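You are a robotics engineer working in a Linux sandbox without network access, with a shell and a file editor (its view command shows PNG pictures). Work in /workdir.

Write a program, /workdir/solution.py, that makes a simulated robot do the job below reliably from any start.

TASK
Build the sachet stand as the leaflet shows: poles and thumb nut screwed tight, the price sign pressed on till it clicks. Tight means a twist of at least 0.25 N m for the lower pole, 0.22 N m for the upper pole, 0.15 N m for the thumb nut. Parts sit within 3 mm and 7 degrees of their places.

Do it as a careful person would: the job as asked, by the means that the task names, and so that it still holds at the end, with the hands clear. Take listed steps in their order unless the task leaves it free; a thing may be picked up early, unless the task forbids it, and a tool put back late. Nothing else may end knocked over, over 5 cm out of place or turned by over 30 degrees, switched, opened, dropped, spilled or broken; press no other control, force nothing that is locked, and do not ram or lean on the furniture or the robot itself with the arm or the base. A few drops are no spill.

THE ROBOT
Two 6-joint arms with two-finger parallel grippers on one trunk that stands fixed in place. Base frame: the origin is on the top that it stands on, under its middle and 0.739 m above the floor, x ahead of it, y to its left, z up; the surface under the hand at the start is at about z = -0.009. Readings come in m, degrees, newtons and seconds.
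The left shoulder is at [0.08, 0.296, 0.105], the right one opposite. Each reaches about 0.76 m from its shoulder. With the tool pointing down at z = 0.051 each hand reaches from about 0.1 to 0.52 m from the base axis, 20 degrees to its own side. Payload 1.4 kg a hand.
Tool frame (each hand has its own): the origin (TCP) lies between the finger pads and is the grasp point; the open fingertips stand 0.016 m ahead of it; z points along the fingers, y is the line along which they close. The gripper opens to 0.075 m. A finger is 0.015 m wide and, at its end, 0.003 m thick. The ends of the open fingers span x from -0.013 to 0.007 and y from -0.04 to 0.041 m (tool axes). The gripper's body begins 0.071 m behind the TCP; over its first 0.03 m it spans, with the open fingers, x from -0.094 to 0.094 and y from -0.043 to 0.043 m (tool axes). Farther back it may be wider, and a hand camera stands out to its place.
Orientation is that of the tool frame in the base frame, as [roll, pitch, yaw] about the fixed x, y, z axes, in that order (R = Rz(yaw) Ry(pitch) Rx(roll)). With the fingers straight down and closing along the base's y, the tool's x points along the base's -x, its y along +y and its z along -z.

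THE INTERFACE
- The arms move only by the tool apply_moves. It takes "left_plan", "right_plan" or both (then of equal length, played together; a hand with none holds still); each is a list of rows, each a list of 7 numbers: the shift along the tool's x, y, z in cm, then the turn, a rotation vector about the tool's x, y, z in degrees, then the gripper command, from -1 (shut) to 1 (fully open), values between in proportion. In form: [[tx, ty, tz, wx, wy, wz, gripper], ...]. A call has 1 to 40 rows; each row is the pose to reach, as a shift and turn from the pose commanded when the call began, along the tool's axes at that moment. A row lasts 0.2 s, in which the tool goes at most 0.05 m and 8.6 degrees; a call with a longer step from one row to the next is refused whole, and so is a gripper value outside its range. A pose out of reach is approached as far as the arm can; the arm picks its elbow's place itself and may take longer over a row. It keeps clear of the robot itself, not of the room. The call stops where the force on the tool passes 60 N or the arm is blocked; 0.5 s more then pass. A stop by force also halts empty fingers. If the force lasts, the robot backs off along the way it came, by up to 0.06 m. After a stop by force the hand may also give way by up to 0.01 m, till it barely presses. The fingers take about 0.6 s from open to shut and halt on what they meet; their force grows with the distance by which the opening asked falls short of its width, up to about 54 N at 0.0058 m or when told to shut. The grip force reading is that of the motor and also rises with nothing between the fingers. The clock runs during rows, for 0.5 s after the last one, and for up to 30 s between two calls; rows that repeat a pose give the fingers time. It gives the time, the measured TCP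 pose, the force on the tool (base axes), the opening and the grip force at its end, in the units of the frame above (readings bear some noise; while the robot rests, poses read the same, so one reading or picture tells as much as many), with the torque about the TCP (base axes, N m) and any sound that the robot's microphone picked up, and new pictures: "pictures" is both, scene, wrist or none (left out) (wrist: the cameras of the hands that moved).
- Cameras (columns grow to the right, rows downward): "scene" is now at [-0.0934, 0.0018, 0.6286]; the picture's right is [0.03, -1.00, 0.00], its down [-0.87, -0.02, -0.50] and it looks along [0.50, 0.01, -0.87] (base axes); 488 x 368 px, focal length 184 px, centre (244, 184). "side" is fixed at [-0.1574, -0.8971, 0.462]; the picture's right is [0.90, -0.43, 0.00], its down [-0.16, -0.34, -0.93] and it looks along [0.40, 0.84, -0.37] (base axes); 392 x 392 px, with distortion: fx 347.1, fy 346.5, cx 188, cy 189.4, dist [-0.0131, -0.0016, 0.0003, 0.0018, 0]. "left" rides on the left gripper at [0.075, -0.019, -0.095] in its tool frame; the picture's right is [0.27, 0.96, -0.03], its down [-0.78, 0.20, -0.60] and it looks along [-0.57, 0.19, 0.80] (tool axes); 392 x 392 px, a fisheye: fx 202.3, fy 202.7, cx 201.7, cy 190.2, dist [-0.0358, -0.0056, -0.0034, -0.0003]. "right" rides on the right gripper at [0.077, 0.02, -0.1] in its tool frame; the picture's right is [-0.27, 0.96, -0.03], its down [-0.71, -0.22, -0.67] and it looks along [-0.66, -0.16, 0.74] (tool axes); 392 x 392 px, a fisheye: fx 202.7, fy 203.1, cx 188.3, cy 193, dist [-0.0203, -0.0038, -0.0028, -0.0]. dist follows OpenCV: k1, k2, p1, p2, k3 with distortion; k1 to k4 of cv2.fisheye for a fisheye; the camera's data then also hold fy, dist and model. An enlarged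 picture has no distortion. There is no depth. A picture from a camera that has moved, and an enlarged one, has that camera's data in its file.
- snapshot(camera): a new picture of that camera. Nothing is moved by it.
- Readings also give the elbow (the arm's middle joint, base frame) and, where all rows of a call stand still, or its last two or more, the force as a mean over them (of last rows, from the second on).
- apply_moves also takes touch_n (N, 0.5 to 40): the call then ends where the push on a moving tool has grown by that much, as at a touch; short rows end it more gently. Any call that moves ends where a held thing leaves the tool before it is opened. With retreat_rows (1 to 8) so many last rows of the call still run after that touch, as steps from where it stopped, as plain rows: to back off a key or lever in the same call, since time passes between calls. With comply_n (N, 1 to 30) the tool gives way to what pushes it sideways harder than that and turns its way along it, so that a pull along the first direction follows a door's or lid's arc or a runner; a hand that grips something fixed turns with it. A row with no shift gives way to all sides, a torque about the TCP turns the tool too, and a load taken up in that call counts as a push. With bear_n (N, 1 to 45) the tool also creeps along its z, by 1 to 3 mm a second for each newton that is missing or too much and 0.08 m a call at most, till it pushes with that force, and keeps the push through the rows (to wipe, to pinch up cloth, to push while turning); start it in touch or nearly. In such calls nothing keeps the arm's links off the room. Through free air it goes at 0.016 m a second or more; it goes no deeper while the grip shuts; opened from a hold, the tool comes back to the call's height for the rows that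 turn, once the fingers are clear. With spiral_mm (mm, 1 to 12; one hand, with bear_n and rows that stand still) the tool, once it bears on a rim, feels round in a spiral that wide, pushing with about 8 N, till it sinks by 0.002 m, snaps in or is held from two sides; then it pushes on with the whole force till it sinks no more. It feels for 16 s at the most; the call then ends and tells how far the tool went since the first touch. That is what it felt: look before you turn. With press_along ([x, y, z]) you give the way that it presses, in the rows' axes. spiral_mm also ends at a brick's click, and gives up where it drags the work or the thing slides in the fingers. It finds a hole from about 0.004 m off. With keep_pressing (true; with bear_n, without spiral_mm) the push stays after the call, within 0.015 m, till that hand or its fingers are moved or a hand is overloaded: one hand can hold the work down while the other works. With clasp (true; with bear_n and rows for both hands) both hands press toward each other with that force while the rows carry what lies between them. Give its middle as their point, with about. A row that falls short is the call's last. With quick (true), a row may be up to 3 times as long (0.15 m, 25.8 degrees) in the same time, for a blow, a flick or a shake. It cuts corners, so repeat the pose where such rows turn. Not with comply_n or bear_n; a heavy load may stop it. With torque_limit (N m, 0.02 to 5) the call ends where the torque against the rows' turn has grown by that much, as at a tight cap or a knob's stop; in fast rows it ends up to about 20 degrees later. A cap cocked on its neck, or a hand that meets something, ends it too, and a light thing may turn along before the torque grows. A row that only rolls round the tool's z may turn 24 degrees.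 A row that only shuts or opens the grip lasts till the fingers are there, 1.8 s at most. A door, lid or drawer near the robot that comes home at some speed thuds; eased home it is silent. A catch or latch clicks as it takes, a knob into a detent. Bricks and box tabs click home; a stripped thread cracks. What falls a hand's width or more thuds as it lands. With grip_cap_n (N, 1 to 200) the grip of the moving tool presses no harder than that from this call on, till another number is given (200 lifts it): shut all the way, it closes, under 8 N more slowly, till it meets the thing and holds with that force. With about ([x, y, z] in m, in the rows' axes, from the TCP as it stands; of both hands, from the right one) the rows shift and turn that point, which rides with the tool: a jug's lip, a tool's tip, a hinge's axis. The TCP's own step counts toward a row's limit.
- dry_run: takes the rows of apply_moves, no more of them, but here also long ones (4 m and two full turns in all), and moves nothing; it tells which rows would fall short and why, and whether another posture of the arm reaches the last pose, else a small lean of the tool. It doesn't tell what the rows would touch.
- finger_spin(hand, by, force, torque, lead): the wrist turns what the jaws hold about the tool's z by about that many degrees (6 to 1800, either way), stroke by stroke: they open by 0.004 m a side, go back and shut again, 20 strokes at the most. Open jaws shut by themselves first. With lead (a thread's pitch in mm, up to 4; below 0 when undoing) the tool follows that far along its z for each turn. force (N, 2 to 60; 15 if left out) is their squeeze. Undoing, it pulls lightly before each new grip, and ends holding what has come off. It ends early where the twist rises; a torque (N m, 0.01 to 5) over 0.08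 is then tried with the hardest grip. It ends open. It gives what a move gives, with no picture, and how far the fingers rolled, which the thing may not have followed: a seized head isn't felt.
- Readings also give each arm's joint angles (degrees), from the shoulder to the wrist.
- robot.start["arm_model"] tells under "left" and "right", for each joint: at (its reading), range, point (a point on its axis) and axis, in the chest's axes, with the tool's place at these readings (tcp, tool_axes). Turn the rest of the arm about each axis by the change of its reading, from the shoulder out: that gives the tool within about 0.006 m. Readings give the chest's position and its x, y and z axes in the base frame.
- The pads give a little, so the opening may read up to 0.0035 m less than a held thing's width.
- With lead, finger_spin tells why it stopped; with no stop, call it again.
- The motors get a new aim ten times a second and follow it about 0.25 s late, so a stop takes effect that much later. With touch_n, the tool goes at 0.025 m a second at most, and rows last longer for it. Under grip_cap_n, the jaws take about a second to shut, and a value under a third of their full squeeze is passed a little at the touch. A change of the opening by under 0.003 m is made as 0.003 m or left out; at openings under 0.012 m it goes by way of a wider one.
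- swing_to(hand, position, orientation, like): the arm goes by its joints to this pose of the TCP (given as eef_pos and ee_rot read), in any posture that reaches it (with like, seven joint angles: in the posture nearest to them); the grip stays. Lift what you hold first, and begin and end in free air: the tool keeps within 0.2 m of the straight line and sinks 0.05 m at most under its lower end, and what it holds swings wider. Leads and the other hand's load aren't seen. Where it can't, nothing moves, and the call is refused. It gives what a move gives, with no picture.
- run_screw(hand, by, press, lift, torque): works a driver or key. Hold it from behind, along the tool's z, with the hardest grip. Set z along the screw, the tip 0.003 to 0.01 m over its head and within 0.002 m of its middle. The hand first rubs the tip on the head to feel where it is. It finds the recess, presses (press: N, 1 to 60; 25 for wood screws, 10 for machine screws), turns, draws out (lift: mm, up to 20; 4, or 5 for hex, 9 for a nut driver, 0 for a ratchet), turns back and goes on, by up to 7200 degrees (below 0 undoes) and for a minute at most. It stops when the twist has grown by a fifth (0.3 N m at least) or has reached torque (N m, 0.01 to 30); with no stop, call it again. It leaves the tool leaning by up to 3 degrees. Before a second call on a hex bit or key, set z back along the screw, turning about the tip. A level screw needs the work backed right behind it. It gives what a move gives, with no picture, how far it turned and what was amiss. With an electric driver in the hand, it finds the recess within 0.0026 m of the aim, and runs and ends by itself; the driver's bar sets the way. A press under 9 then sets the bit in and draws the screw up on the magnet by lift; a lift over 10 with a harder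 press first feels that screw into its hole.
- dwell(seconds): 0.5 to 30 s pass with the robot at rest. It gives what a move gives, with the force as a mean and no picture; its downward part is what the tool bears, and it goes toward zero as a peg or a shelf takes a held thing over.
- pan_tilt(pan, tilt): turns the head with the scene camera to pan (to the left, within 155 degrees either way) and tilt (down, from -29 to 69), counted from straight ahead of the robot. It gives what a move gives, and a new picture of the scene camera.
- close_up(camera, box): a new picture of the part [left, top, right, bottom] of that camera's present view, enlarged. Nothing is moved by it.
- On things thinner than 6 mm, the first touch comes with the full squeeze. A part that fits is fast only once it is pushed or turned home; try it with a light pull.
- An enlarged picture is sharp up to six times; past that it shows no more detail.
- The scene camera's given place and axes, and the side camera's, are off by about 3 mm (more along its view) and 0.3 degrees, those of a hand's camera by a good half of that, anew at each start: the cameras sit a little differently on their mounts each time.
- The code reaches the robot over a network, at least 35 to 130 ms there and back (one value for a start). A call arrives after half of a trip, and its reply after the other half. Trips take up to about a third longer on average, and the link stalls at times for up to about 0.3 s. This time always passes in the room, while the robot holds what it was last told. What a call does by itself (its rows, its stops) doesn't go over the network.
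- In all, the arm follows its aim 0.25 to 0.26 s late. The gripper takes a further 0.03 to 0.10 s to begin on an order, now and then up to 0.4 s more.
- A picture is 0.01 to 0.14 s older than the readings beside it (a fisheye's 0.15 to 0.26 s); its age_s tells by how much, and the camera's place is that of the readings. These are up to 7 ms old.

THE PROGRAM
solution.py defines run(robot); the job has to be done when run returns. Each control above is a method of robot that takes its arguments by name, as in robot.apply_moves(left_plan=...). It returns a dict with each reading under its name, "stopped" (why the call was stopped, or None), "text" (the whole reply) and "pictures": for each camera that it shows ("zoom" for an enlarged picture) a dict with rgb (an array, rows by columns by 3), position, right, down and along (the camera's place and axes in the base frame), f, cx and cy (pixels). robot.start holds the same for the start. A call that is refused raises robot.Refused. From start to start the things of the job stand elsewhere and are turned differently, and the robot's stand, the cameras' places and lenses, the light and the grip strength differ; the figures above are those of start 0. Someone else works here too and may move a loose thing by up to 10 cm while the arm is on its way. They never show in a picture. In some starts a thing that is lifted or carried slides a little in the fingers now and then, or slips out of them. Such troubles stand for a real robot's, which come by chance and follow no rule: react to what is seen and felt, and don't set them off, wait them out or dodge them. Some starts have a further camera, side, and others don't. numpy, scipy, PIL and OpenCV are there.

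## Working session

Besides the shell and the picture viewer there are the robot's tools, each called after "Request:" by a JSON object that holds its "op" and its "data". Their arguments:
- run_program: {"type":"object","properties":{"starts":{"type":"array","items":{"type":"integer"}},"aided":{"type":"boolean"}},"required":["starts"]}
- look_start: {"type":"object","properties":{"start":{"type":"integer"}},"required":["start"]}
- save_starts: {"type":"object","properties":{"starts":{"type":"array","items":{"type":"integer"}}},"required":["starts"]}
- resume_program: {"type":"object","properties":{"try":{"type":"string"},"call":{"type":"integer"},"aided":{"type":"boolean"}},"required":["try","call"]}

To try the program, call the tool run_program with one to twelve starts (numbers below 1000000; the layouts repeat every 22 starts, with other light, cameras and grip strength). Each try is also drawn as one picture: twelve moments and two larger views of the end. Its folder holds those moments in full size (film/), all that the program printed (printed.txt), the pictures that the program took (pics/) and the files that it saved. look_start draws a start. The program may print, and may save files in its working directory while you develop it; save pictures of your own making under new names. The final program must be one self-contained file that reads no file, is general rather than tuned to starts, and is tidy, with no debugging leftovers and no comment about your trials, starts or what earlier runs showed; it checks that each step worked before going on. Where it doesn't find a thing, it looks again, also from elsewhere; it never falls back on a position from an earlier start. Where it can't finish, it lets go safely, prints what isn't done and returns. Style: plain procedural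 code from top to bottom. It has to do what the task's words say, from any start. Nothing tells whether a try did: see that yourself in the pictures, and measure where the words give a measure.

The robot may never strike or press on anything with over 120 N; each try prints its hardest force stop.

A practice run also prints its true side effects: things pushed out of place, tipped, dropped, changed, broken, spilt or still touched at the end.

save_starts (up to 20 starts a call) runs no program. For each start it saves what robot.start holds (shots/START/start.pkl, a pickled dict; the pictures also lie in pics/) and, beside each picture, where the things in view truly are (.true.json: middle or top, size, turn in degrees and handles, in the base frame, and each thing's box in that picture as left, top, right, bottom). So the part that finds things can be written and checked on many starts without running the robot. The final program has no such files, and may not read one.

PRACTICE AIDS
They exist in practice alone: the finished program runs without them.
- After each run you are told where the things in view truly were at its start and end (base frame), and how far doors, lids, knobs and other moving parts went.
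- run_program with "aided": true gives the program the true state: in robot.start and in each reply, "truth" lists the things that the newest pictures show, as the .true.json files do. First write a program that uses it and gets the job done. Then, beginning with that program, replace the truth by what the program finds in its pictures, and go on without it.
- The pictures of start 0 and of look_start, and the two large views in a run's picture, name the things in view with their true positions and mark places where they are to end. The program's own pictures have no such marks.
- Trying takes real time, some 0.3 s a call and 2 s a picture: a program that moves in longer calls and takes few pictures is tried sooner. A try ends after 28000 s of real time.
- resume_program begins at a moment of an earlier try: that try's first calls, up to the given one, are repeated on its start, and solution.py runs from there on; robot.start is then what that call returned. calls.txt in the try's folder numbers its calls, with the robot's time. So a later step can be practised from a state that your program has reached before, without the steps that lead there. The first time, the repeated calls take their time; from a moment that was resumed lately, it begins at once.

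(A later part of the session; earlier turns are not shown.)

```bash
cd /workdir && ls && wc -l src/* && cat build.sh && cat src/a_head.py src/b_geometry.py
```

```text
__pycache__
build.sh
dev
dv
mont.py
par
pics
runs
shots
sim2
solution.py
src
start0
tmp
   20 src/a_head.py
  158 src/b_geometry.py
  161 src/c_estimate.py
  285 src/d_vision.py
  271 src/f_motion.py
  302 src/g_find.py
  330 src/g_handling.py
  509 src/h_steps.py
 2036 total
#!/bin/bash
# usage: build.sh [experiment file]
cd /workdir
if [ -z "$1" ]; then cat src/?_*.py > solution.py; else cat src/?_*.py dev/wrap.py "$@" > solution.py; fi
python -m py_compile solution.py && wc -l solution.py
"""Builds the sachet stand: collar, two poles, hub, six hooks, cover, thumb nut and price sign.

One Kalman filter holds the poses of all parts together with the errors of both arms and of the cameras.
It is fed by fitting the parts' outlines to enlarged pictures. Poses are 4 x 4 matrices in metres,
joint angles are in degrees, and the drawings of the parts and of the arm are in millimetres.
"""
import contextlib
import itertools
import re
from types import SimpleNamespace as Record

import cv2
import numpy as np
from scipy.linalg import block_diag
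from scipy.spatial import ConvexHull
from scipy.spatial.transform import Rotation

MM, DEG = 0.001, np.pi / 180
inverse, norm = np.linalg.inv, np.linalg.norm
W = Record()


# ---------------------------------------------------------------- geometry

def shift(x, y, z):
    T = np.eye(4)
    T[:3, 3] = x, y, z
    return T


def turn(axis, degrees):
    """Rotation about "x", "y" or "z"; an array of angles gives an array of poses."""
    angle = np.radians(degrees)
    i = "xyz".index(axis)
    j, k = (i + 1) % 3, (i + 2) % 3
    T = np.zeros(np.shape(angle) + (4, 4))
    T[..., i, i] = T[..., 3, 3] = 1
    T[..., j, j] = T[..., k, k] = np.cos(angle)
    T[..., k, j], T[..., j, k] = np.sin(angle), -np.sin(angle)
    return T


def pose_from(position, rotation):
    T = shift(*position)
    T[:3, :3] = rotation.as_matrix()
    return T


def carry(T, points):
    return points @ np.swapaxes(T[..., :3, :3], -1, -2) + T[..., None, :3, 3]


def nudged(T, step):
    """T shifted by step[:3] and turned about its own origin by step[3:], both in its parent's axes."""
    moved = shift(*(T[:3, 3] + step[:3]))
    moved[:3, :3] = cv2.Rodrigues(np.array(step[3:6], float))[0] @ T[:3, :3]
    return moved


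def gap(A, B):
    """The step that nudges A onto B."""
    return np.r_[B[:3, 3] - A[:3, 3], Rotation.from_matrix(B[:3, :3] @ A[:3, :3].T).as_rotvec()]


def heading(vector):
    return np.degrees(np.arctan2(vector[1], vector[0]))


def wrapped(degrees, period=360):
    return (degrees + period / 2) % period - period / 2


def solid(points, turned=False):
    """The convex body round the points (mm): its corners, its planes and its bounds."""
    corners = np.array(points, float) * MM
    return Record(corners=corners, planes=np.unique(ConvexHull(corners).equations.round(6), axis=0), turned=turned,
                  middle=(corners.min(0) + corners.max(0)) / 2, half=np.ptp(corners, axis=0) / 2)


def ring(radius, z, sides=48):
    angles = np.arange(sides + 1) * 2 * np.pi / sides
    return np.c_[radius * np.cos(angles), radius * np.sin(angles), np.full(sides + 1, z)]


def lathe(*profile, sides=48):
    return solid(np.vstack([ring(radius, z, sides)[1:] for radius, z in profile]), turned=True)


def disc(radius, low, high, bevel=0.0, sides=48):
    return lathe((radius - bevel, low), (radius, low + bevel), (radius, high - bevel), (radius - bevel, high), sides=sides)


def block(xs, ys, zs, bevel=0.0):
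    corners = np.array(list(itertools.product(xs, ys, zs)), float)
    inward = bevel * np.sign(corners.mean(0) - corners)
    return solid(np.vstack([corners + inward * (1 - keep) for keep in np.eye(3)]))


# ---------------------------------------------------------------- the arms

JOINT_RANGE = np.array([[-148, -88, 2, -88, -88, -118], [148, 118, 175, 88, 88, 118]])


def link_poses(base, q):
    """Turret, upper arm, forearm, wrist, neck and tool for the joint angles q (one set or many)."""
    turret = base @ turn("z", q[..., 0])
    upper = turret @ shift(0.02, 0, 0.105) @ turn("y", q[..., 1])
    fore = upper @ shift(0, 0, 0.264) @ turn("y", q[..., 2] - 90)
    wrist = fore @ shift(0.245, 0, 0.06) @ turn("y", q[..., 3] - 90)
    neck = wrist @ shift(0, 0, -0.074) @ turn("x", q[..., 4])
    tool = neck @ turn("z", q[..., 5]) @ shift(-0.044, 0, -0.1663) @ turn("y", 180)
    return turret, upper, fore, wrist, neck, tool


def joint_axes(links):
    """The six joints' directions and a point on each."""
    frames = [(links[k], axis) for k, axis in ((0, 2), (1, 1), (2, 1), (3, 1), (4, 0), (4, 2))]
    return np.array([T[:3, axis] for T, axis in frames]), np.array([T[:3, 3] for T, _ in frames])


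def joints_for(base, T):
    """Joint angles that put the tool at T (one pose or many); NaN where it is out of reach."""
    T = inverse(base) @ T
    neck = T[..., :3, 3] + T[..., :3, :3] @ [-0.044, 0, -0.1663]
    swing = np.degrees(np.arctan2(neck[..., 1], neck[..., 0]))
    M = turn("z", -swing) @ T @ turn("y", 180)
    pitch = np.arctan2(M[..., 0, 2], M[..., 2, 2])
    out = np.hypot(neck[..., 0], neck[..., 1]) + 0.074 * np.sin(pitch) - 0.02
    up = neck[..., 2] + 0.074 * np.cos(pitch) - 0.105
    upper, fore = 0.264, np.hypot(0.245, 0.06)
    cosine = (out ** 2 + up ** 2 - upper ** 2 - fore ** 2) / (2 * upper * fore)
    bend = np.arccos(np.where(np.abs(cosine) <= 1, cosine, np.nan))
    shoulder = np.arctan2(out, up) - np.arctan2(fore * np.sin(bend), upper + fore * np.cos(bend))
    elbow = bend + np.arctan2(0.06, 0.245)
    lean, roll = np.arcsin(np.clip(-M[..., 1, 2], -1, 1)), np.arctan2(M[..., 1, 0], M[..., 1, 1])
    return np.degrees(np.stack([swing * DEG, shoulder, elbow, pitch - shoulder - elbow + np.pi, lean, roll], -1))


def joint_margin(q):
    """Degrees left to the nearest joint stop; negative beyond one or out of reach."""
    return np.nan_to_num(np.minimum(q - JOINT_RANGE[0], JOINT_RANGE[1] - q).min(-1), nan=-99)


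def hand_solids(opening, margin):
    """Fingers and gripper body in the tool frame, for an opening and a margin in mm."""
    side = [(7, 16, 3), (-6, 16, 3), (-19, 0, 5), (-35, -20, 9), (-55, -40, 14), (7, -40, 18), (-85, -62, 22), (7, -62, 22)]
    fingers = [solid([(x + np.sign(x) * margin, sign * (opening / 2 + y), z + margin)
                      for x, z, thick in side for y in (-margin, thick + margin)]) for sign in (1, -1)]
    return fingers + [block((-95, 8 + margin), (-60, 60), (-85, -62))]


# ---------------------------------------------------------------- the kit

def kind(colour, solids, marks=(), bulk=()):
    """A part's drawing. The marks are edges within its upward faces; the bulk takes room but shows no useful edges."""
    corners = np.vstack([s.corners for s in solids])
    middle = (corners.min(0) + corners.max(0)) / 2
    return Record(colour=colour, solids=solids, bodies=[*solids, *bulk], marks=[np.array(line, float) * MM for line in marks],
                  corners=corners, middle=middle, radius=norm(corners - middle, axis=1).max(), height=corners[:, 2].max())


T_SLOT = np.array([(28.7, -4.05), (23.8, -4.05), (23.8, -6.85), (15.3, -6.85), (15.3, 6.85), (23.8, 6.85), (23.8, 4.05), (28.7, 4.05)])
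HUB_TOP = np.vstack([np.c_[T_SLOT, np.full(8, 22)], ring(29, 22)[2:7]])
PAINTS = {"red": (-2, 26), "yellow": (45, 24), "green": (130, 45), "blue": (220, 30)}
HUES = dict(PAINTS, brass=PAINTS["yellow"])
KINDS = {
    "foot": kind("white", [lathe((3.85, 32), (3.85, 40), (2.95, 42)), disc(5, 31.4, 32)], bulk=[disc(70, 0, 18), disc(5, 18, 32)]),
    "collar": kind("red", [disc(21, 0, 14, 0.85)], [ring(5.45, 14)]),
    "lower pole": kind("steel", [lathe((12.5, 0), (12.5, 72.9), (11.4, 74)), lathe((3.85, 74), (3.85, 82), (2.95, 84))], [ring(11.4, 74)]),
    "upper pole": kind("steel", [lathe((12.5, 0), (12.5, 73.1), (11.6, 74)), lathe((6.25, 74), (6.25, 104.1), (5.8, 104.6)),
                                 lathe((3.3, 104.6), (3.3, 125), (2.95, 126.7))], [ring(11.6, 74)]),
    "hub": kind("blue", [disc(29, 0, 22)], [ring(6.8, 22), *carry(turn("z", np.arange(6) * 60), HUB_TOP)]),
    "hook": kind("yellow", [block((-4, 4), (-6.6, 6.6), (0, 17.8), 0.4), block((0, 70), (-3.75, 3.75), (0, 17.8), 0.4),
                            block((63.5, 70), (-3.75, 3.75), (10, 26.5), 0.4)]),
    "cover": kind("green", [disc(29, 0, 8, 0.85)], [ring(6.8, 8)]),
    "nut": kind("brass", [disc(14, 0, 12, 0.5, 12)], [ring(4.4, 12)]),
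    "sign": kind("red", [lathe((21.5, 0), (22.2, 0.7), (22.2, 31.1), (20.3, 33))]),
}
```

```bash
cd /workdir && cat src/c_estimate.py src/d_vision.py
```

```text
# ---------------------------------------------------------------- the estimate

def spread(shift_mm, turn_deg):
    """Standard deviations of a pose, each given as one number or as three."""
    return np.r_[np.broadcast_to(shift_mm, 3) * MM, np.broadcast_to(turn_deg, 3) * DEG]


def add_unknowns(sigmas):
    first = len(W.x)
    W.x, W.P = np.r_[W.x, np.zeros(len(sigmas))], block_diag(W.P, np.diag(np.square(sigmas)))
    return slice(first, len(W.x))


def add_frame(parent, pose, sigmas, **more):
    """A frame with an uncertain pose in its parent, which is another frame, an arm's tool or None (the base)."""
    W.frames.append(Record(parent=parent, pose=pose, slot=add_unknowns(sigmas), **more))
    return W.frames[-1]


def is_arm(frame):
    return hasattr(frame, "camera")


def size():
    """How large the kit is against its drawings."""
    return 1 + W.x[0]


def joint_errors(arm, q):
    """Matrix that turns the state into the joints' errors: offset, sag under load, backlash and a loose rest."""
    links = link_poses(arm.nominal, q)
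    hand = links[5][:3, 3] + links[5][:3, :3] @ [-0.044, 0, -0.11]
    axes, pivots = joint_axes(links)
    E = np.zeros((6, len(W.x)))
    E[:, arm.offset] = E[:, arm.loose] = np.eye(6)
    E[:, arm.sag] = np.diag(np.cross(hand - pivots, axes)[:, 2])
    E[:, arm.backlash] = np.diag(arm.sense)
    return E


def locate(frame):
    """A frame's pose in the base frame, and its twist about the base's origin per unit of the state."""
    if frame is None:
        return np.eye(4), np.zeros((6, len(W.x)))
    if is_arm(frame):
        E = joint_errors(frame, frame.q)
        base, J = locate(frame.base)
        links = link_poses(base, frame.q + E @ W.x)
        axes, pivots = joint_axes(links)
        return links[5], J + np.c_[np.cross(pivots, axes), axes].T @ E * DEG
    above, J = locate(frame.parent)
    T, R = above @ frame.pose, above[:3, :3]
    J[:, frame.slot] += np.block([[R, np.cross(T[:3, 3], R.T).T], [np.zeros((3, 3)), R]])
    return T, J


def where(frame):
    return locate(frame)[0]


def relation(frame, viewer):
    """The pose of a frame as another sees it, and the nudge of that pose per unit of the state."""
    (T, J), (V, K) = locate(frame), locate(viewer)
    J -= K
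    J[:3] += np.cross(J[3:].T, T[:3, 3]).T
    return inverse(V) @ T, np.r_[V[:3, :3].T @ J[:3], V[:3, :3].T @ J[3:]]


def doubt(frame, viewer):
    H = relation(frame, viewer)[1]
    return np.sqrt(np.abs(np.diag(H @ W.P @ H.T)))


def surprise(H, misfit):
    """Squared Mahalanobis length of a measurement whose rows have unit noise."""
    return misfit @ np.linalg.solve(H @ W.P @ H.T + np.eye(len(H)), misfit)


def absorb(H, misfit):
    """Kalman update with a measurement whose rows have unit noise."""
    gain = np.linalg.solve(H @ W.P @ H.T + np.eye(len(H)), H @ W.P).T
    keep = np.eye(len(W.x)) - gain @ H
    W.x, W.P = W.x + gain @ misfit, keep @ W.P @ keep.T + gain @ gain.T
    for frame in W.frames:
        frame.pose, W.x[frame.slot] = nudged(frame.pose, W.x[frame.slot]), 0


def slack(frame, sigmas):
    """Covariance of a move by these sigmas; what a hand holds turns about the fingertips."""
    root = np.diag(sigmas)
    if is_arm(frame.parent):
        root[:3, 3:] = np.cross(root[3:, 3:], frame.pose[:3, 3]).T
    return root @ root.T


def loosen(frame, sigmas):
    W.P[frame.slot, frame.slot] += slack(frame, sigmas)


def reset(frame, parent, pose, sigmas):
    frame.parent, frame.pose = parent, pose
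    W.P[frame.slot] = W.P[:, frame.slot] = 0
    loosen(frame, sigmas)


def attach(frame, parent, sigmas):
    """From now on the frame rides on this parent; it may have moved by the sigmas in the change."""
    frame.pose, H = relation(frame, parent)
    F = np.eye(len(W.x))
    F[frame.slot] = H
    frame.parent, W.P = parent, F @ W.P @ F.T
    loosen(frame, sigmas)


def note_joints(arm, q):
    """Take a new reading of the joints; what was known of the looseness of a joint fades as it turns."""
    moved = q - arm.q
    arm.q, arm.sense = q, np.clip(arm.sense + moved / 0.3, -1, 1)
    keep = np.ones(len(W.x))
    keep[arm.loose] = np.exp(-np.sqrt(np.abs(moved) / 25))
    W.x, W.P = W.x * keep, W.P * np.outer(keep, keep)
    W.P[arm.loose, arm.loose] += np.diag((1 - keep[arm.loose] ** 2) * LOOSE ** 2)


LOOSE = np.array([0.08, 0.09, 0.09, 0.12, 0.12, 0.12])
LYING = spread((2, 2, 0), (0, 0, 3))


def read_pose(reply, name):
    return pose_from(reply[name + "_eef_pos"], Rotation.from_euler("xyz", reply[name + "_ee_rot"], degrees=True))


def lens_pose(picture):
    return pose_from(picture["position"], Rotation.from_matrix(np.c_[picture["right"], picture["down"], picture["along"]]))


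def begin(robot):
    """Set up the estimate from the first readings."""
    W.robot, W.reply, W.frames, W.arms, W.scenery, W.clutter = robot, robot.start, [], [], [], []
    W.stand_seen, W.clicked = True, False
    W.x, W.P, W.random = np.zeros(1), np.array([[0.04 ** 2]]), np.random.default_rng(0)
    W.table = add_frame(None, shift(0, 0, -0.005), spread((0, 0, 7), 0))
    W.parts = [add_frame(W.table, np.eye(4), LYING, name=name, kind=KINDS[name], found=False, faint=False, lost=False, awry=False, refuted=[], play=LYING, grasp=np.eye(4))
               for name in [*KINDS] + ["hook"] * 5]
    pictures = robot.start["pictures"]
    W.head = add_frame(None, lens_pose(pictures["scene"]), spread(0, 0))
    W.scene = add_frame(W.head, np.eye(4), spread((3, 3, 5), 0.3), name="scene")
    for name, side in (("left", 1), ("right", -1)):
        arm = Record(name=name, side=side, nominal=shift(0.06, 0.3 * side, 0), aim=read_pose(robot.start, name),
                     sense=np.zeros(6), drag=np.zeros((2, 6)), grip=1.0, gripped=1.0, barred=[], opening=robot.start[name + "_grip_width"],
                     offset=add_unknowns([1.3, 1.2, 1.2, 3, 3, 3]), sag=add_unknowns([0, 1, 1, 1.3, 1.3, 1.3]),
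                     backlash=add_unknowns([0.07] * 6), loose=add_unknowns(LOOSE))
        W.x[arm.sag], W.x[arm.backlash] = [0, 1.2, 0.6, 2.2, 2.2, 2.2], -0.1
        arm.q = joints_for(arm.nominal, arm.aim)
        arm.base = add_frame(None, arm.nominal, spread((9, 7, 5), 0.5))
        arm.camera = add_frame(arm, inverse(arm.aim) @ lens_pose(pictures[name]), spread(2, 0.2), name=name)
        W.arms.append(arm)
    for camera in (W.scene, W.arms[0].camera, W.arms[1].camera):
        camera.lens = pictures[camera.name]


# ---------------------------------------------------------------- seeing

def developed(camera, picture):
    """An enlarged picture with its colour cast taken out."""
    rgb = picture["rgb"].astype(np.float32)
    grey = rgb[::4, ::4].reshape(-1, 3)
    grey = grey[(grey.min(1) > np.maximum(40, 0.68 * grey.max(1))) & (grey.max(1) < 240)]
    if len(grey) > 100:
        rgb *= np.median(grey.mean(1, keepdims=True) / grey, axis=0)
    return Record(camera=camera, rgb=rgb, f=picture["f"], centre=np.array([picture["cx"], picture["cy"]]) - 0.5, slopes={})


def pixels_of(view, points):
    return view.centre + view.f * points[:, :2] / np.maximum(points[:, 2:], 0.01)


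def rays_of(view, pixels):
    return np.c_[(pixels - view.centre) / view.f, np.ones(len(pixels))]


def lens_pixels(camera, points):
    """Where points, given in a camera's axes, lie in its whole picture."""
    lens, flat = camera.lens, np.maximum(np.hypot(points[:, 0], points[:, 1]), 1e-9)
    angle = np.minimum(np.arctan2(flat, points[:, 2]), 1.45)
    if lens.get("model") == "fisheye":
        out = angle * (1 + sum(k * angle ** (2 * n + 2) for n, k in enumerate(lens["dist"])))
    else:
        out = np.tan(angle)
    return [lens["cx"], lens["cy"]] + lens["f"] * points[:, :2] * (out / flat)[:, None]


def hue_of(colour):
    return HUES.get(colour, colour)


def tint(rgb, colour):
    """How strongly each pixel has the colour, from 0 to about 1, whatever its brightness. Brass is white where it glints."""
    hue, saturation, value = cv2.split(cv2.cvtColor(rgb, cv2.COLOR_RGB2HSV))
    middle, width = HUES[colour]
    level = saturation * value / (value + 25) * np.clip((width - np.abs(wrapped(hue - middle))) / 8, 0, 1)
    return np.maximum(level, np.clip((value - 215) / 45, 0, 0.7)) if colour == "brass" else level


def slopes(view, colour, shrink):
    """Downhill gradient of a colour's tint, or else of the brightness without its soft shades, in the picture made smaller."""
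    key = colour if colour in HUES else "grey", shrink
    if key not in view.slopes:
        rgb = cv2.resize(view.rgb, None, fx=1 / shrink, fy=1 / shrink, interpolation=cv2.INTER_AREA)
        rgb = cv2.GaussianBlur(rgb, (0, 0), 0.9)
        level = tint(rgb, colour) if colour in HUES else np.log(rgb.mean(2) + 25)
        slope = np.dstack([cv2.Sobel(level, -1, 1, 0), cv2.Sobel(level, -1, 0, 1)]) / -8
        if colour not in HUES:
            soft = cv2.GaussianBlur(slope, (0, 0), 3)
            slope -= np.clip(soft, np.minimum(slope, 0), np.maximum(slope, 0))
        view.slopes[key] = slope
    return view.slopes[key]


def response(view, edges, pixels, shrink):
    """Slope across each edge at its pixels (edges x tries x 2), and how much that looks like the edge (0 to 1)."""
    at = ((pixels + 0.5) / shrink - 0.5).astype(np.float32)
    slope = cv2.remap(slopes(view, edges.colour, shrink), at, None, cv2.INTER_LINEAR)
    if edges.mark.any():
        slope[edges.mark] = cv2.remap(slopes(view, "grey", shrink), at[edges.mark], None, cv2.INTER_LINEAR)
    across = slope[..., 0] * edges.normal[:, :1] + slope[..., 1] * edges.normal[:, 1:]
    falling, rising = {"white": (1, 0.5), "steel": (1, 1)}.get(edges.colour, (1, 0))
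    weight = np.where(edges.mark[:, None], 1, np.where(across > 0, falling, rising)).astype(np.float32)
    floor = np.where(edges.mark | (edges.colour not in HUES), 0.005, 0.03).astype(np.float32)[:, None]
    return np.abs(across) * weight, weight * (across ** 2 / (slope[..., 0] ** 2 + slope[..., 1] ** 2 + floor ** 2)) ** 1.5


def scaled(T):
    return T @ np.diag([size(), size(), size(), 1])


def entry_depth(planes, rays):
    """Depth at which each ray from the origin enters a convex body; infinite where it misses."""
    slope = rays @ planes[:, :3].T
    depth = -planes[:, 3] / np.where(slope == 0, 1e-12, slope)
    enters, leaves = np.where(slope < 0, depth, 0).max(1), np.where(slope >= 0, depth, np.inf).min(1)
    return np.where(enters < leaves, enters, np.inf)


def blockers(camera, spared):
    """The arms and the known parts, as (pose, bodies, colour)."""
    bodies = [(scaled(where(part)), part.kind.bodies, part.kind.colour) for part in W.parts if part.found and part is not spared]
    for arm in W.arms:
        links = link_poses(arm.base.pose, true_joints(arm, arm.q))
        bodies.append((links[5], hand_solids(round(arm.opening / MM), 1.5 if camera is arm.camera else 3), None))
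        bodies += [(links[k], [body], None) for k, body in ARM_SOLIDS if k < 2 or camera is not arm.camera]
    return bodies


def screens(camera, part, seen_at):
    """What could hide the part from the camera: (planes in the camera's axes, whether it has the part's colour)."""
    eye = inverse(where(camera))
    middle = carry(seen_at, part.kind.middle[None])[0]
    half = 1.5 * part.kind.radius * norm(middle) / middle[2] ** 2
    found = []
    for T, solids, colour in blockers(camera, part):
        for body in solids:
            corners = carry(eye @ T, body.corners)
            off = corners[:, :2] / np.maximum(corners[:, 2:], 0.001) - middle[:2] / middle[2]
            if (off.min(0) < half).all() and (off.max(0) > -half).all():
                found.append((body.planes @ inverse(eye @ T), hue_of(colour) == hue_of(part.kind.colour)))
    return found


def outline(view, shape, T, hiding, count):
    """About so many points on the visible edges of a shape that has the pose T in the camera's axes."""
    X, lines, owners = scaled(T), [], []
    for k, body in enumerate(shape.solids):
        corners = carry(X, body.corners)
        order = cv2.convexHull(pixels_of(view, corners).astype(np.float32), returnPoints=False)[:, 0]
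        lines.append(corners[np.r_[order, order[0]]])
        owners += [k] * len(order)
    if T[:3, 2] @ carry(X, np.array([[0, 0, shape.height]]))[0] < -0.25 * norm(T[:3, 3]):
        lines += [carry(X, mark) for mark in shape.marks]
        owners += [-1] * sum(len(mark) - 1 for mark in shape.marks)
    starts, ends = np.vstack([line[:-1] for line in lines]), np.vstack([line[1:] for line in lines])
    along = pixels_of(view, ends) - pixels_of(view, starts)
    length = norm(along, axis=1) + 1e-9
    marks = np.interp((np.arange(count) + 0.5) / count * length.sum(), np.r_[0, length.cumsum()], np.arange(len(length) + 1))
    k = marks.astype(int)
    points = starts[k] + (marks - k)[:, None] * (ends[k] - starts[k])
    normal, owner = along[k] @ [[0, -1], [1, 0]] / length[k, None], np.array(owners)[k]
    pixels = pixels_of(view, points)
    beside = rays_of(view, pixels + normal * (0.3 * MM * view.f / points[:, 2:]))
    own = np.ones(count, bool)
    for k, body in enumerate(shape.solids):
        depth = entry_depth(body.planes @ inverse(X), beside)
        alike = (owner >= 0) & (shape.colour in HUES)
        own &= (owner == k) | np.where(alike, np.isinf(depth), depth > points[:, 2] - 1.5 * MM)
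    shown = own & ((pixels > 3) & (pixels < np.array(view.rgb.shape[1::-1]) - 4)).all(1)
    for planes, alike in hiding:
        depth = entry_depth(planes, beside)
        shown &= np.isinf(depth) if alike else depth > points[:, 2] - 1.5 * MM
    return Record(points=points[shown], pixels=pixels[shown], normal=normal[shown].astype(np.float32),
                  mark=owner[shown] < 0, colour=shape.colour, share=shown.sum() / max(own.sum(), 1), whole=own.sum())


def best_shift(view, edges, covariance):
    """The shift in the picture, within three standard deviations, that lays the edges best on it, and its score."""
    reach = 3 * np.sqrt(np.diag(covariance))
    shrink = int(np.clip(reach.max() / 20, 1, max(1, np.ptp(edges.pixels, axis=0).max() / 25)))
    steps = [np.arange(-n, n + 1) * 1.5 * shrink for n in np.minimum(reach / (1.5 * shrink), 60).astype(int)]
    shifts = np.stack(np.meshgrid(*steps), -1).reshape(-1, 2)
    distance = ((shifts @ inverse(covariance)) * shifts).sum(1)
    shifts, distance = shifts[distance <= 9], distance[distance <= 9]
    score = response(view, edges, edges.pixels[:, None] + shifts, shrink)[1].mean(0) * (1 - 0.015 * distance)
    return shifts[score.argmax()], score.max()


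def edge_rates(view, edges, origin):
    """Pixels by which each edge moves outward per nudge of its part, per change of size and per bloom of the outline."""
    points, normal = edges.points, edges.normal
    push = np.c_[normal, -(normal * points[:, :2]).sum(1) / points[:, 2]] * view.f / points[:, 2:]
    return np.c_[push, np.cross(points - origin, push), (push * (points - origin)).sum(1) / size(), ~edges.mark]


def fit_edges(view, shape, T, covariance, hiding, window):
    """Pull a shape from the pose T onto the picture's edges, held by the covariance of its pose and size."""
    sizes, axes = np.linalg.eigh(block_diag(covariance, 0.7 ** 2))
    root, step, offsets = axes * np.sqrt(np.maximum(sizes, 0)), np.zeros(8), np.arange(-9, 10)
    for width in (window, max(window / 2, 2.5), 2.5, 1.5):
        pose, shrink, taken = nudged(T, step), max(1, round(width / 3)), np.r_[step[:6], 0, 0]
        edges = outline(view, shape, pose, hiding, 200)
        if len(edges.points) < 12:
            return None
        rates = edge_rates(view, edges, pose[:3, 3])
        tries = (rates @ (step - taken))[:, None] + offsets * shrink
        slope, like = response(view, edges, edges.pixels[:, None] + edges.normal[:, None] * tries[..., None], shrink)
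        before, here, after = slope[:, :-2], slope[:, 1:-1], slope[:, 2:]
        like = like[:, 1:-1] * ((here >= before) & (here > after)) * np.sqrt(here / (slope.max(1, keepdims=True) + 1e-6))
        peaks = tries[:, 1:-1] + shrink * np.clip((after - before) / np.maximum(4 * here - 2 * before - 2 * after, 1e-6), -1, 1)
        for narrow in (1, 0.8, 0.65, 0.5):
            weights = like * np.exp(-0.5 * ((peaks - (rates @ (step - taken))[:, None]) / (width * narrow)) ** 2)
            misfit, weight = peaks[np.arange(len(peaks)), weights.argmax(1)], weights.max(1)
            noise = np.hypot(0.4, 0.1 * MM * view.f / edges.points[:, 2].mean()) * np.sqrt(edges.whole / 16)
            A = rates @ root * np.sqrt(weight)[:, None] / noise
            step = root @ np.linalg.solve(A.T @ A + np.eye(8), A.T @ ((misfit + rates @ taken) * np.sqrt(weight) / noise))
    rows = np.c_[rates[:, [7]], rates[:, :7], misfit + rates[:, :6] @ (taken - step)[:6]] * np.sqrt(weight)[:, None] / noise
    rows = np.linalg.qr(np.r_[rows, np.eye(9)[:1] / 0.7], mode="r")[1:8, 1:]
    return Record(pose=nudged(T, step), rates=rows[:, :7], misfit=rows[:, 7], support=weight.mean(), share=edges.share,
                  edges=edges, weight=weight, found=edges.pixels + edges.normal * misfit[:, None])


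def with_size(H):
    return np.r_[H, np.eye(1, len(W.x))]


def match(view, part, play, draws=0):
    """Fit a part that may have moved by its play, from its estimated pose and so many others near that."""
    T, H = relation(part, view.camera)
    H = with_size(H)
    covariance = 2 * H @ W.P @ H.T + H[:, part.slot] @ slack(part, play) @ H[:, part.slot].T
    covariance += np.diag(np.r_[spread(0.3, 0.3), 0] ** 2)
    middle = carry(scaled(T), part.kind.middle[None])
    if middle[0, 2] < 0.03:
        return None
    hiding = screens(view.camera, part, T)
    cross = Record(points=np.repeat(middle, 2, 0), normal=np.eye(2), mark=np.ones(2, bool))
    rates = edge_rates(view, cross, T[:3, 3])[:, :7]
    scatter = rates @ covariance @ rates.T + np.eye(2)
    gain = covariance @ rates.T @ inverse(scatter)
    steps = np.random.default_rng(0).multivariate_normal(np.zeros(7), covariance, draws + 1, check_valid="ignore")
    steps[0], starts = 0, []
    for step in steps - steps @ rates.T @ gain.T:
        edges = outline(view, part.kind, nudged(T, step), hiding, 90)
        if len(edges.points) >= 8:
            moved, score = best_shift(view, edges, scatter)
            starts.append((score * edges.share ** 0.3, nudged(T, step + gain @ moved)))
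    starts.sort(key=lambda start: -start[0])
    window = np.clip(np.sqrt(scatter.trace()) / 2, 3, 9)
    fits = [fit_edges(view, part.kind, pose, covariance, hiding, window) for _, pose in starts[:3]]
    return max(filter(None, fits), key=lambda fit: fit.support * fit.share ** 0.3, default=None)


def measurement(camera, part, fit):
    """A fit as rows for the Kalman filter."""
    T, H = relation(part, camera)
    blur = fit.rates[:, :6] * spread(0.1 + 0.3 * norm(T[:3, 3]), 0.25)
    if part.kind.colour not in HUES:
        blur = np.c_[2 * blur, fit.rates[:, :3] @ carry(T, part.kind.middle[None])[0] * 0.02]
    whiten = inverse(np.linalg.cholesky(np.eye(7) + blur @ blur.T))
    return whiten @ fit.rates @ with_size(H), whiten @ (fit.misfit + fit.rates[:, :6] @ gap(T, fit.pose))


ARM_SOLIDS = [(0, disc(40, 0, 70, sides=12)), (0, block((-40, 57), (-43, 43), (68, 143))), (1, block((-40, 40), (-45, 45), (0, 305))),
              (2, block((-40, 280), (-42, 42), (-20, 100))), (3, block((-35, 85), (-35, 35), (-110, 35))),
              (5, block((-76, -12), (-32, 32), (-200, -85))), (5, block((-15, 105), (-35, 35), (-135, -95)))]
NEEDED = {"steel": 0.3, "white": 0.3, "blue": 0.38}


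def judge(view, part, play=None, draws=0):
    """Measure a part in a picture. True if it is there, False if it is not, None if the picture can't tell."""
    play = part.play if play is None else play
    fit = match(view, part, play, draws)
    if fit is None or fit.share < 0.25:
        return None
    if fit.support < NEEDED.get(part.kind.colour, 0.45):
        return False
    H, misfit = measurement(view.camera, part, fit)
    if surprise(H, misfit) > 22:
        before = W.P.copy()
        loosen(part, play)
        if surprise(H, misfit) > 45:
            W.P = before
            return False
    absorb(H, misfit)
    return True


def close_up(camera, points, margin):
    """An enlarged picture round points given in the camera's axes, or None if they are out of its view."""
    if np.median(points[:, 2] / norm(points, axis=1)) < 0.5:
        return None
    pixels, whole = lens_pixels(camera, points), np.array(camera.lens["rgb"].shape[1::-1])
    border = margin * camera.lens["f"] / norm(points.mean(0))
    middle, half = (pixels.min(0) + pixels.max(0)) / 2, np.maximum(np.ptp(pixels, axis=0) / 2 + border, whole / 12)
    if (middle < 0).any() or (middle > whole).any():
        return None
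    box = np.r_[np.maximum(middle - half, 0), np.minimum(middle + half, whole)].astype(int).tolist()
    return developed(camera, W.robot.close_up(camera=camera.name, box=box)["pictures"]["zoom"])


def in_sight(camera, part):
    """The share of a part's edges that nothing known hides from the camera."""
    T = relation(part, camera)[0]
    middle = carry(scaled(T), part.kind.middle[None])[0]
    if middle[2] < 0.5 * norm(middle):
        return 0
    blank = Record(f=200, centre=np.array([350, 350]), rgb=np.empty((700, 700, 0)))
    return outline(blank, part.kind, T, screens(camera, part, T), 60).share


def look(camera, part, play=None, draws=0):
    """Take a picture of a part and measure it; the answer is that of judge."""
    if in_sight(camera, part) < 0.25:
        return None
    margin = 3 * MM + 2.5 * max(doubt(part, camera)[:2].max(), (part.play if play is None else play)[:3].max())
    view = close_up(camera, carry(scaled(relation(part, camera)[0]), part.kind.corners), margin)
    return view and judge(view, part, play, draws)
```

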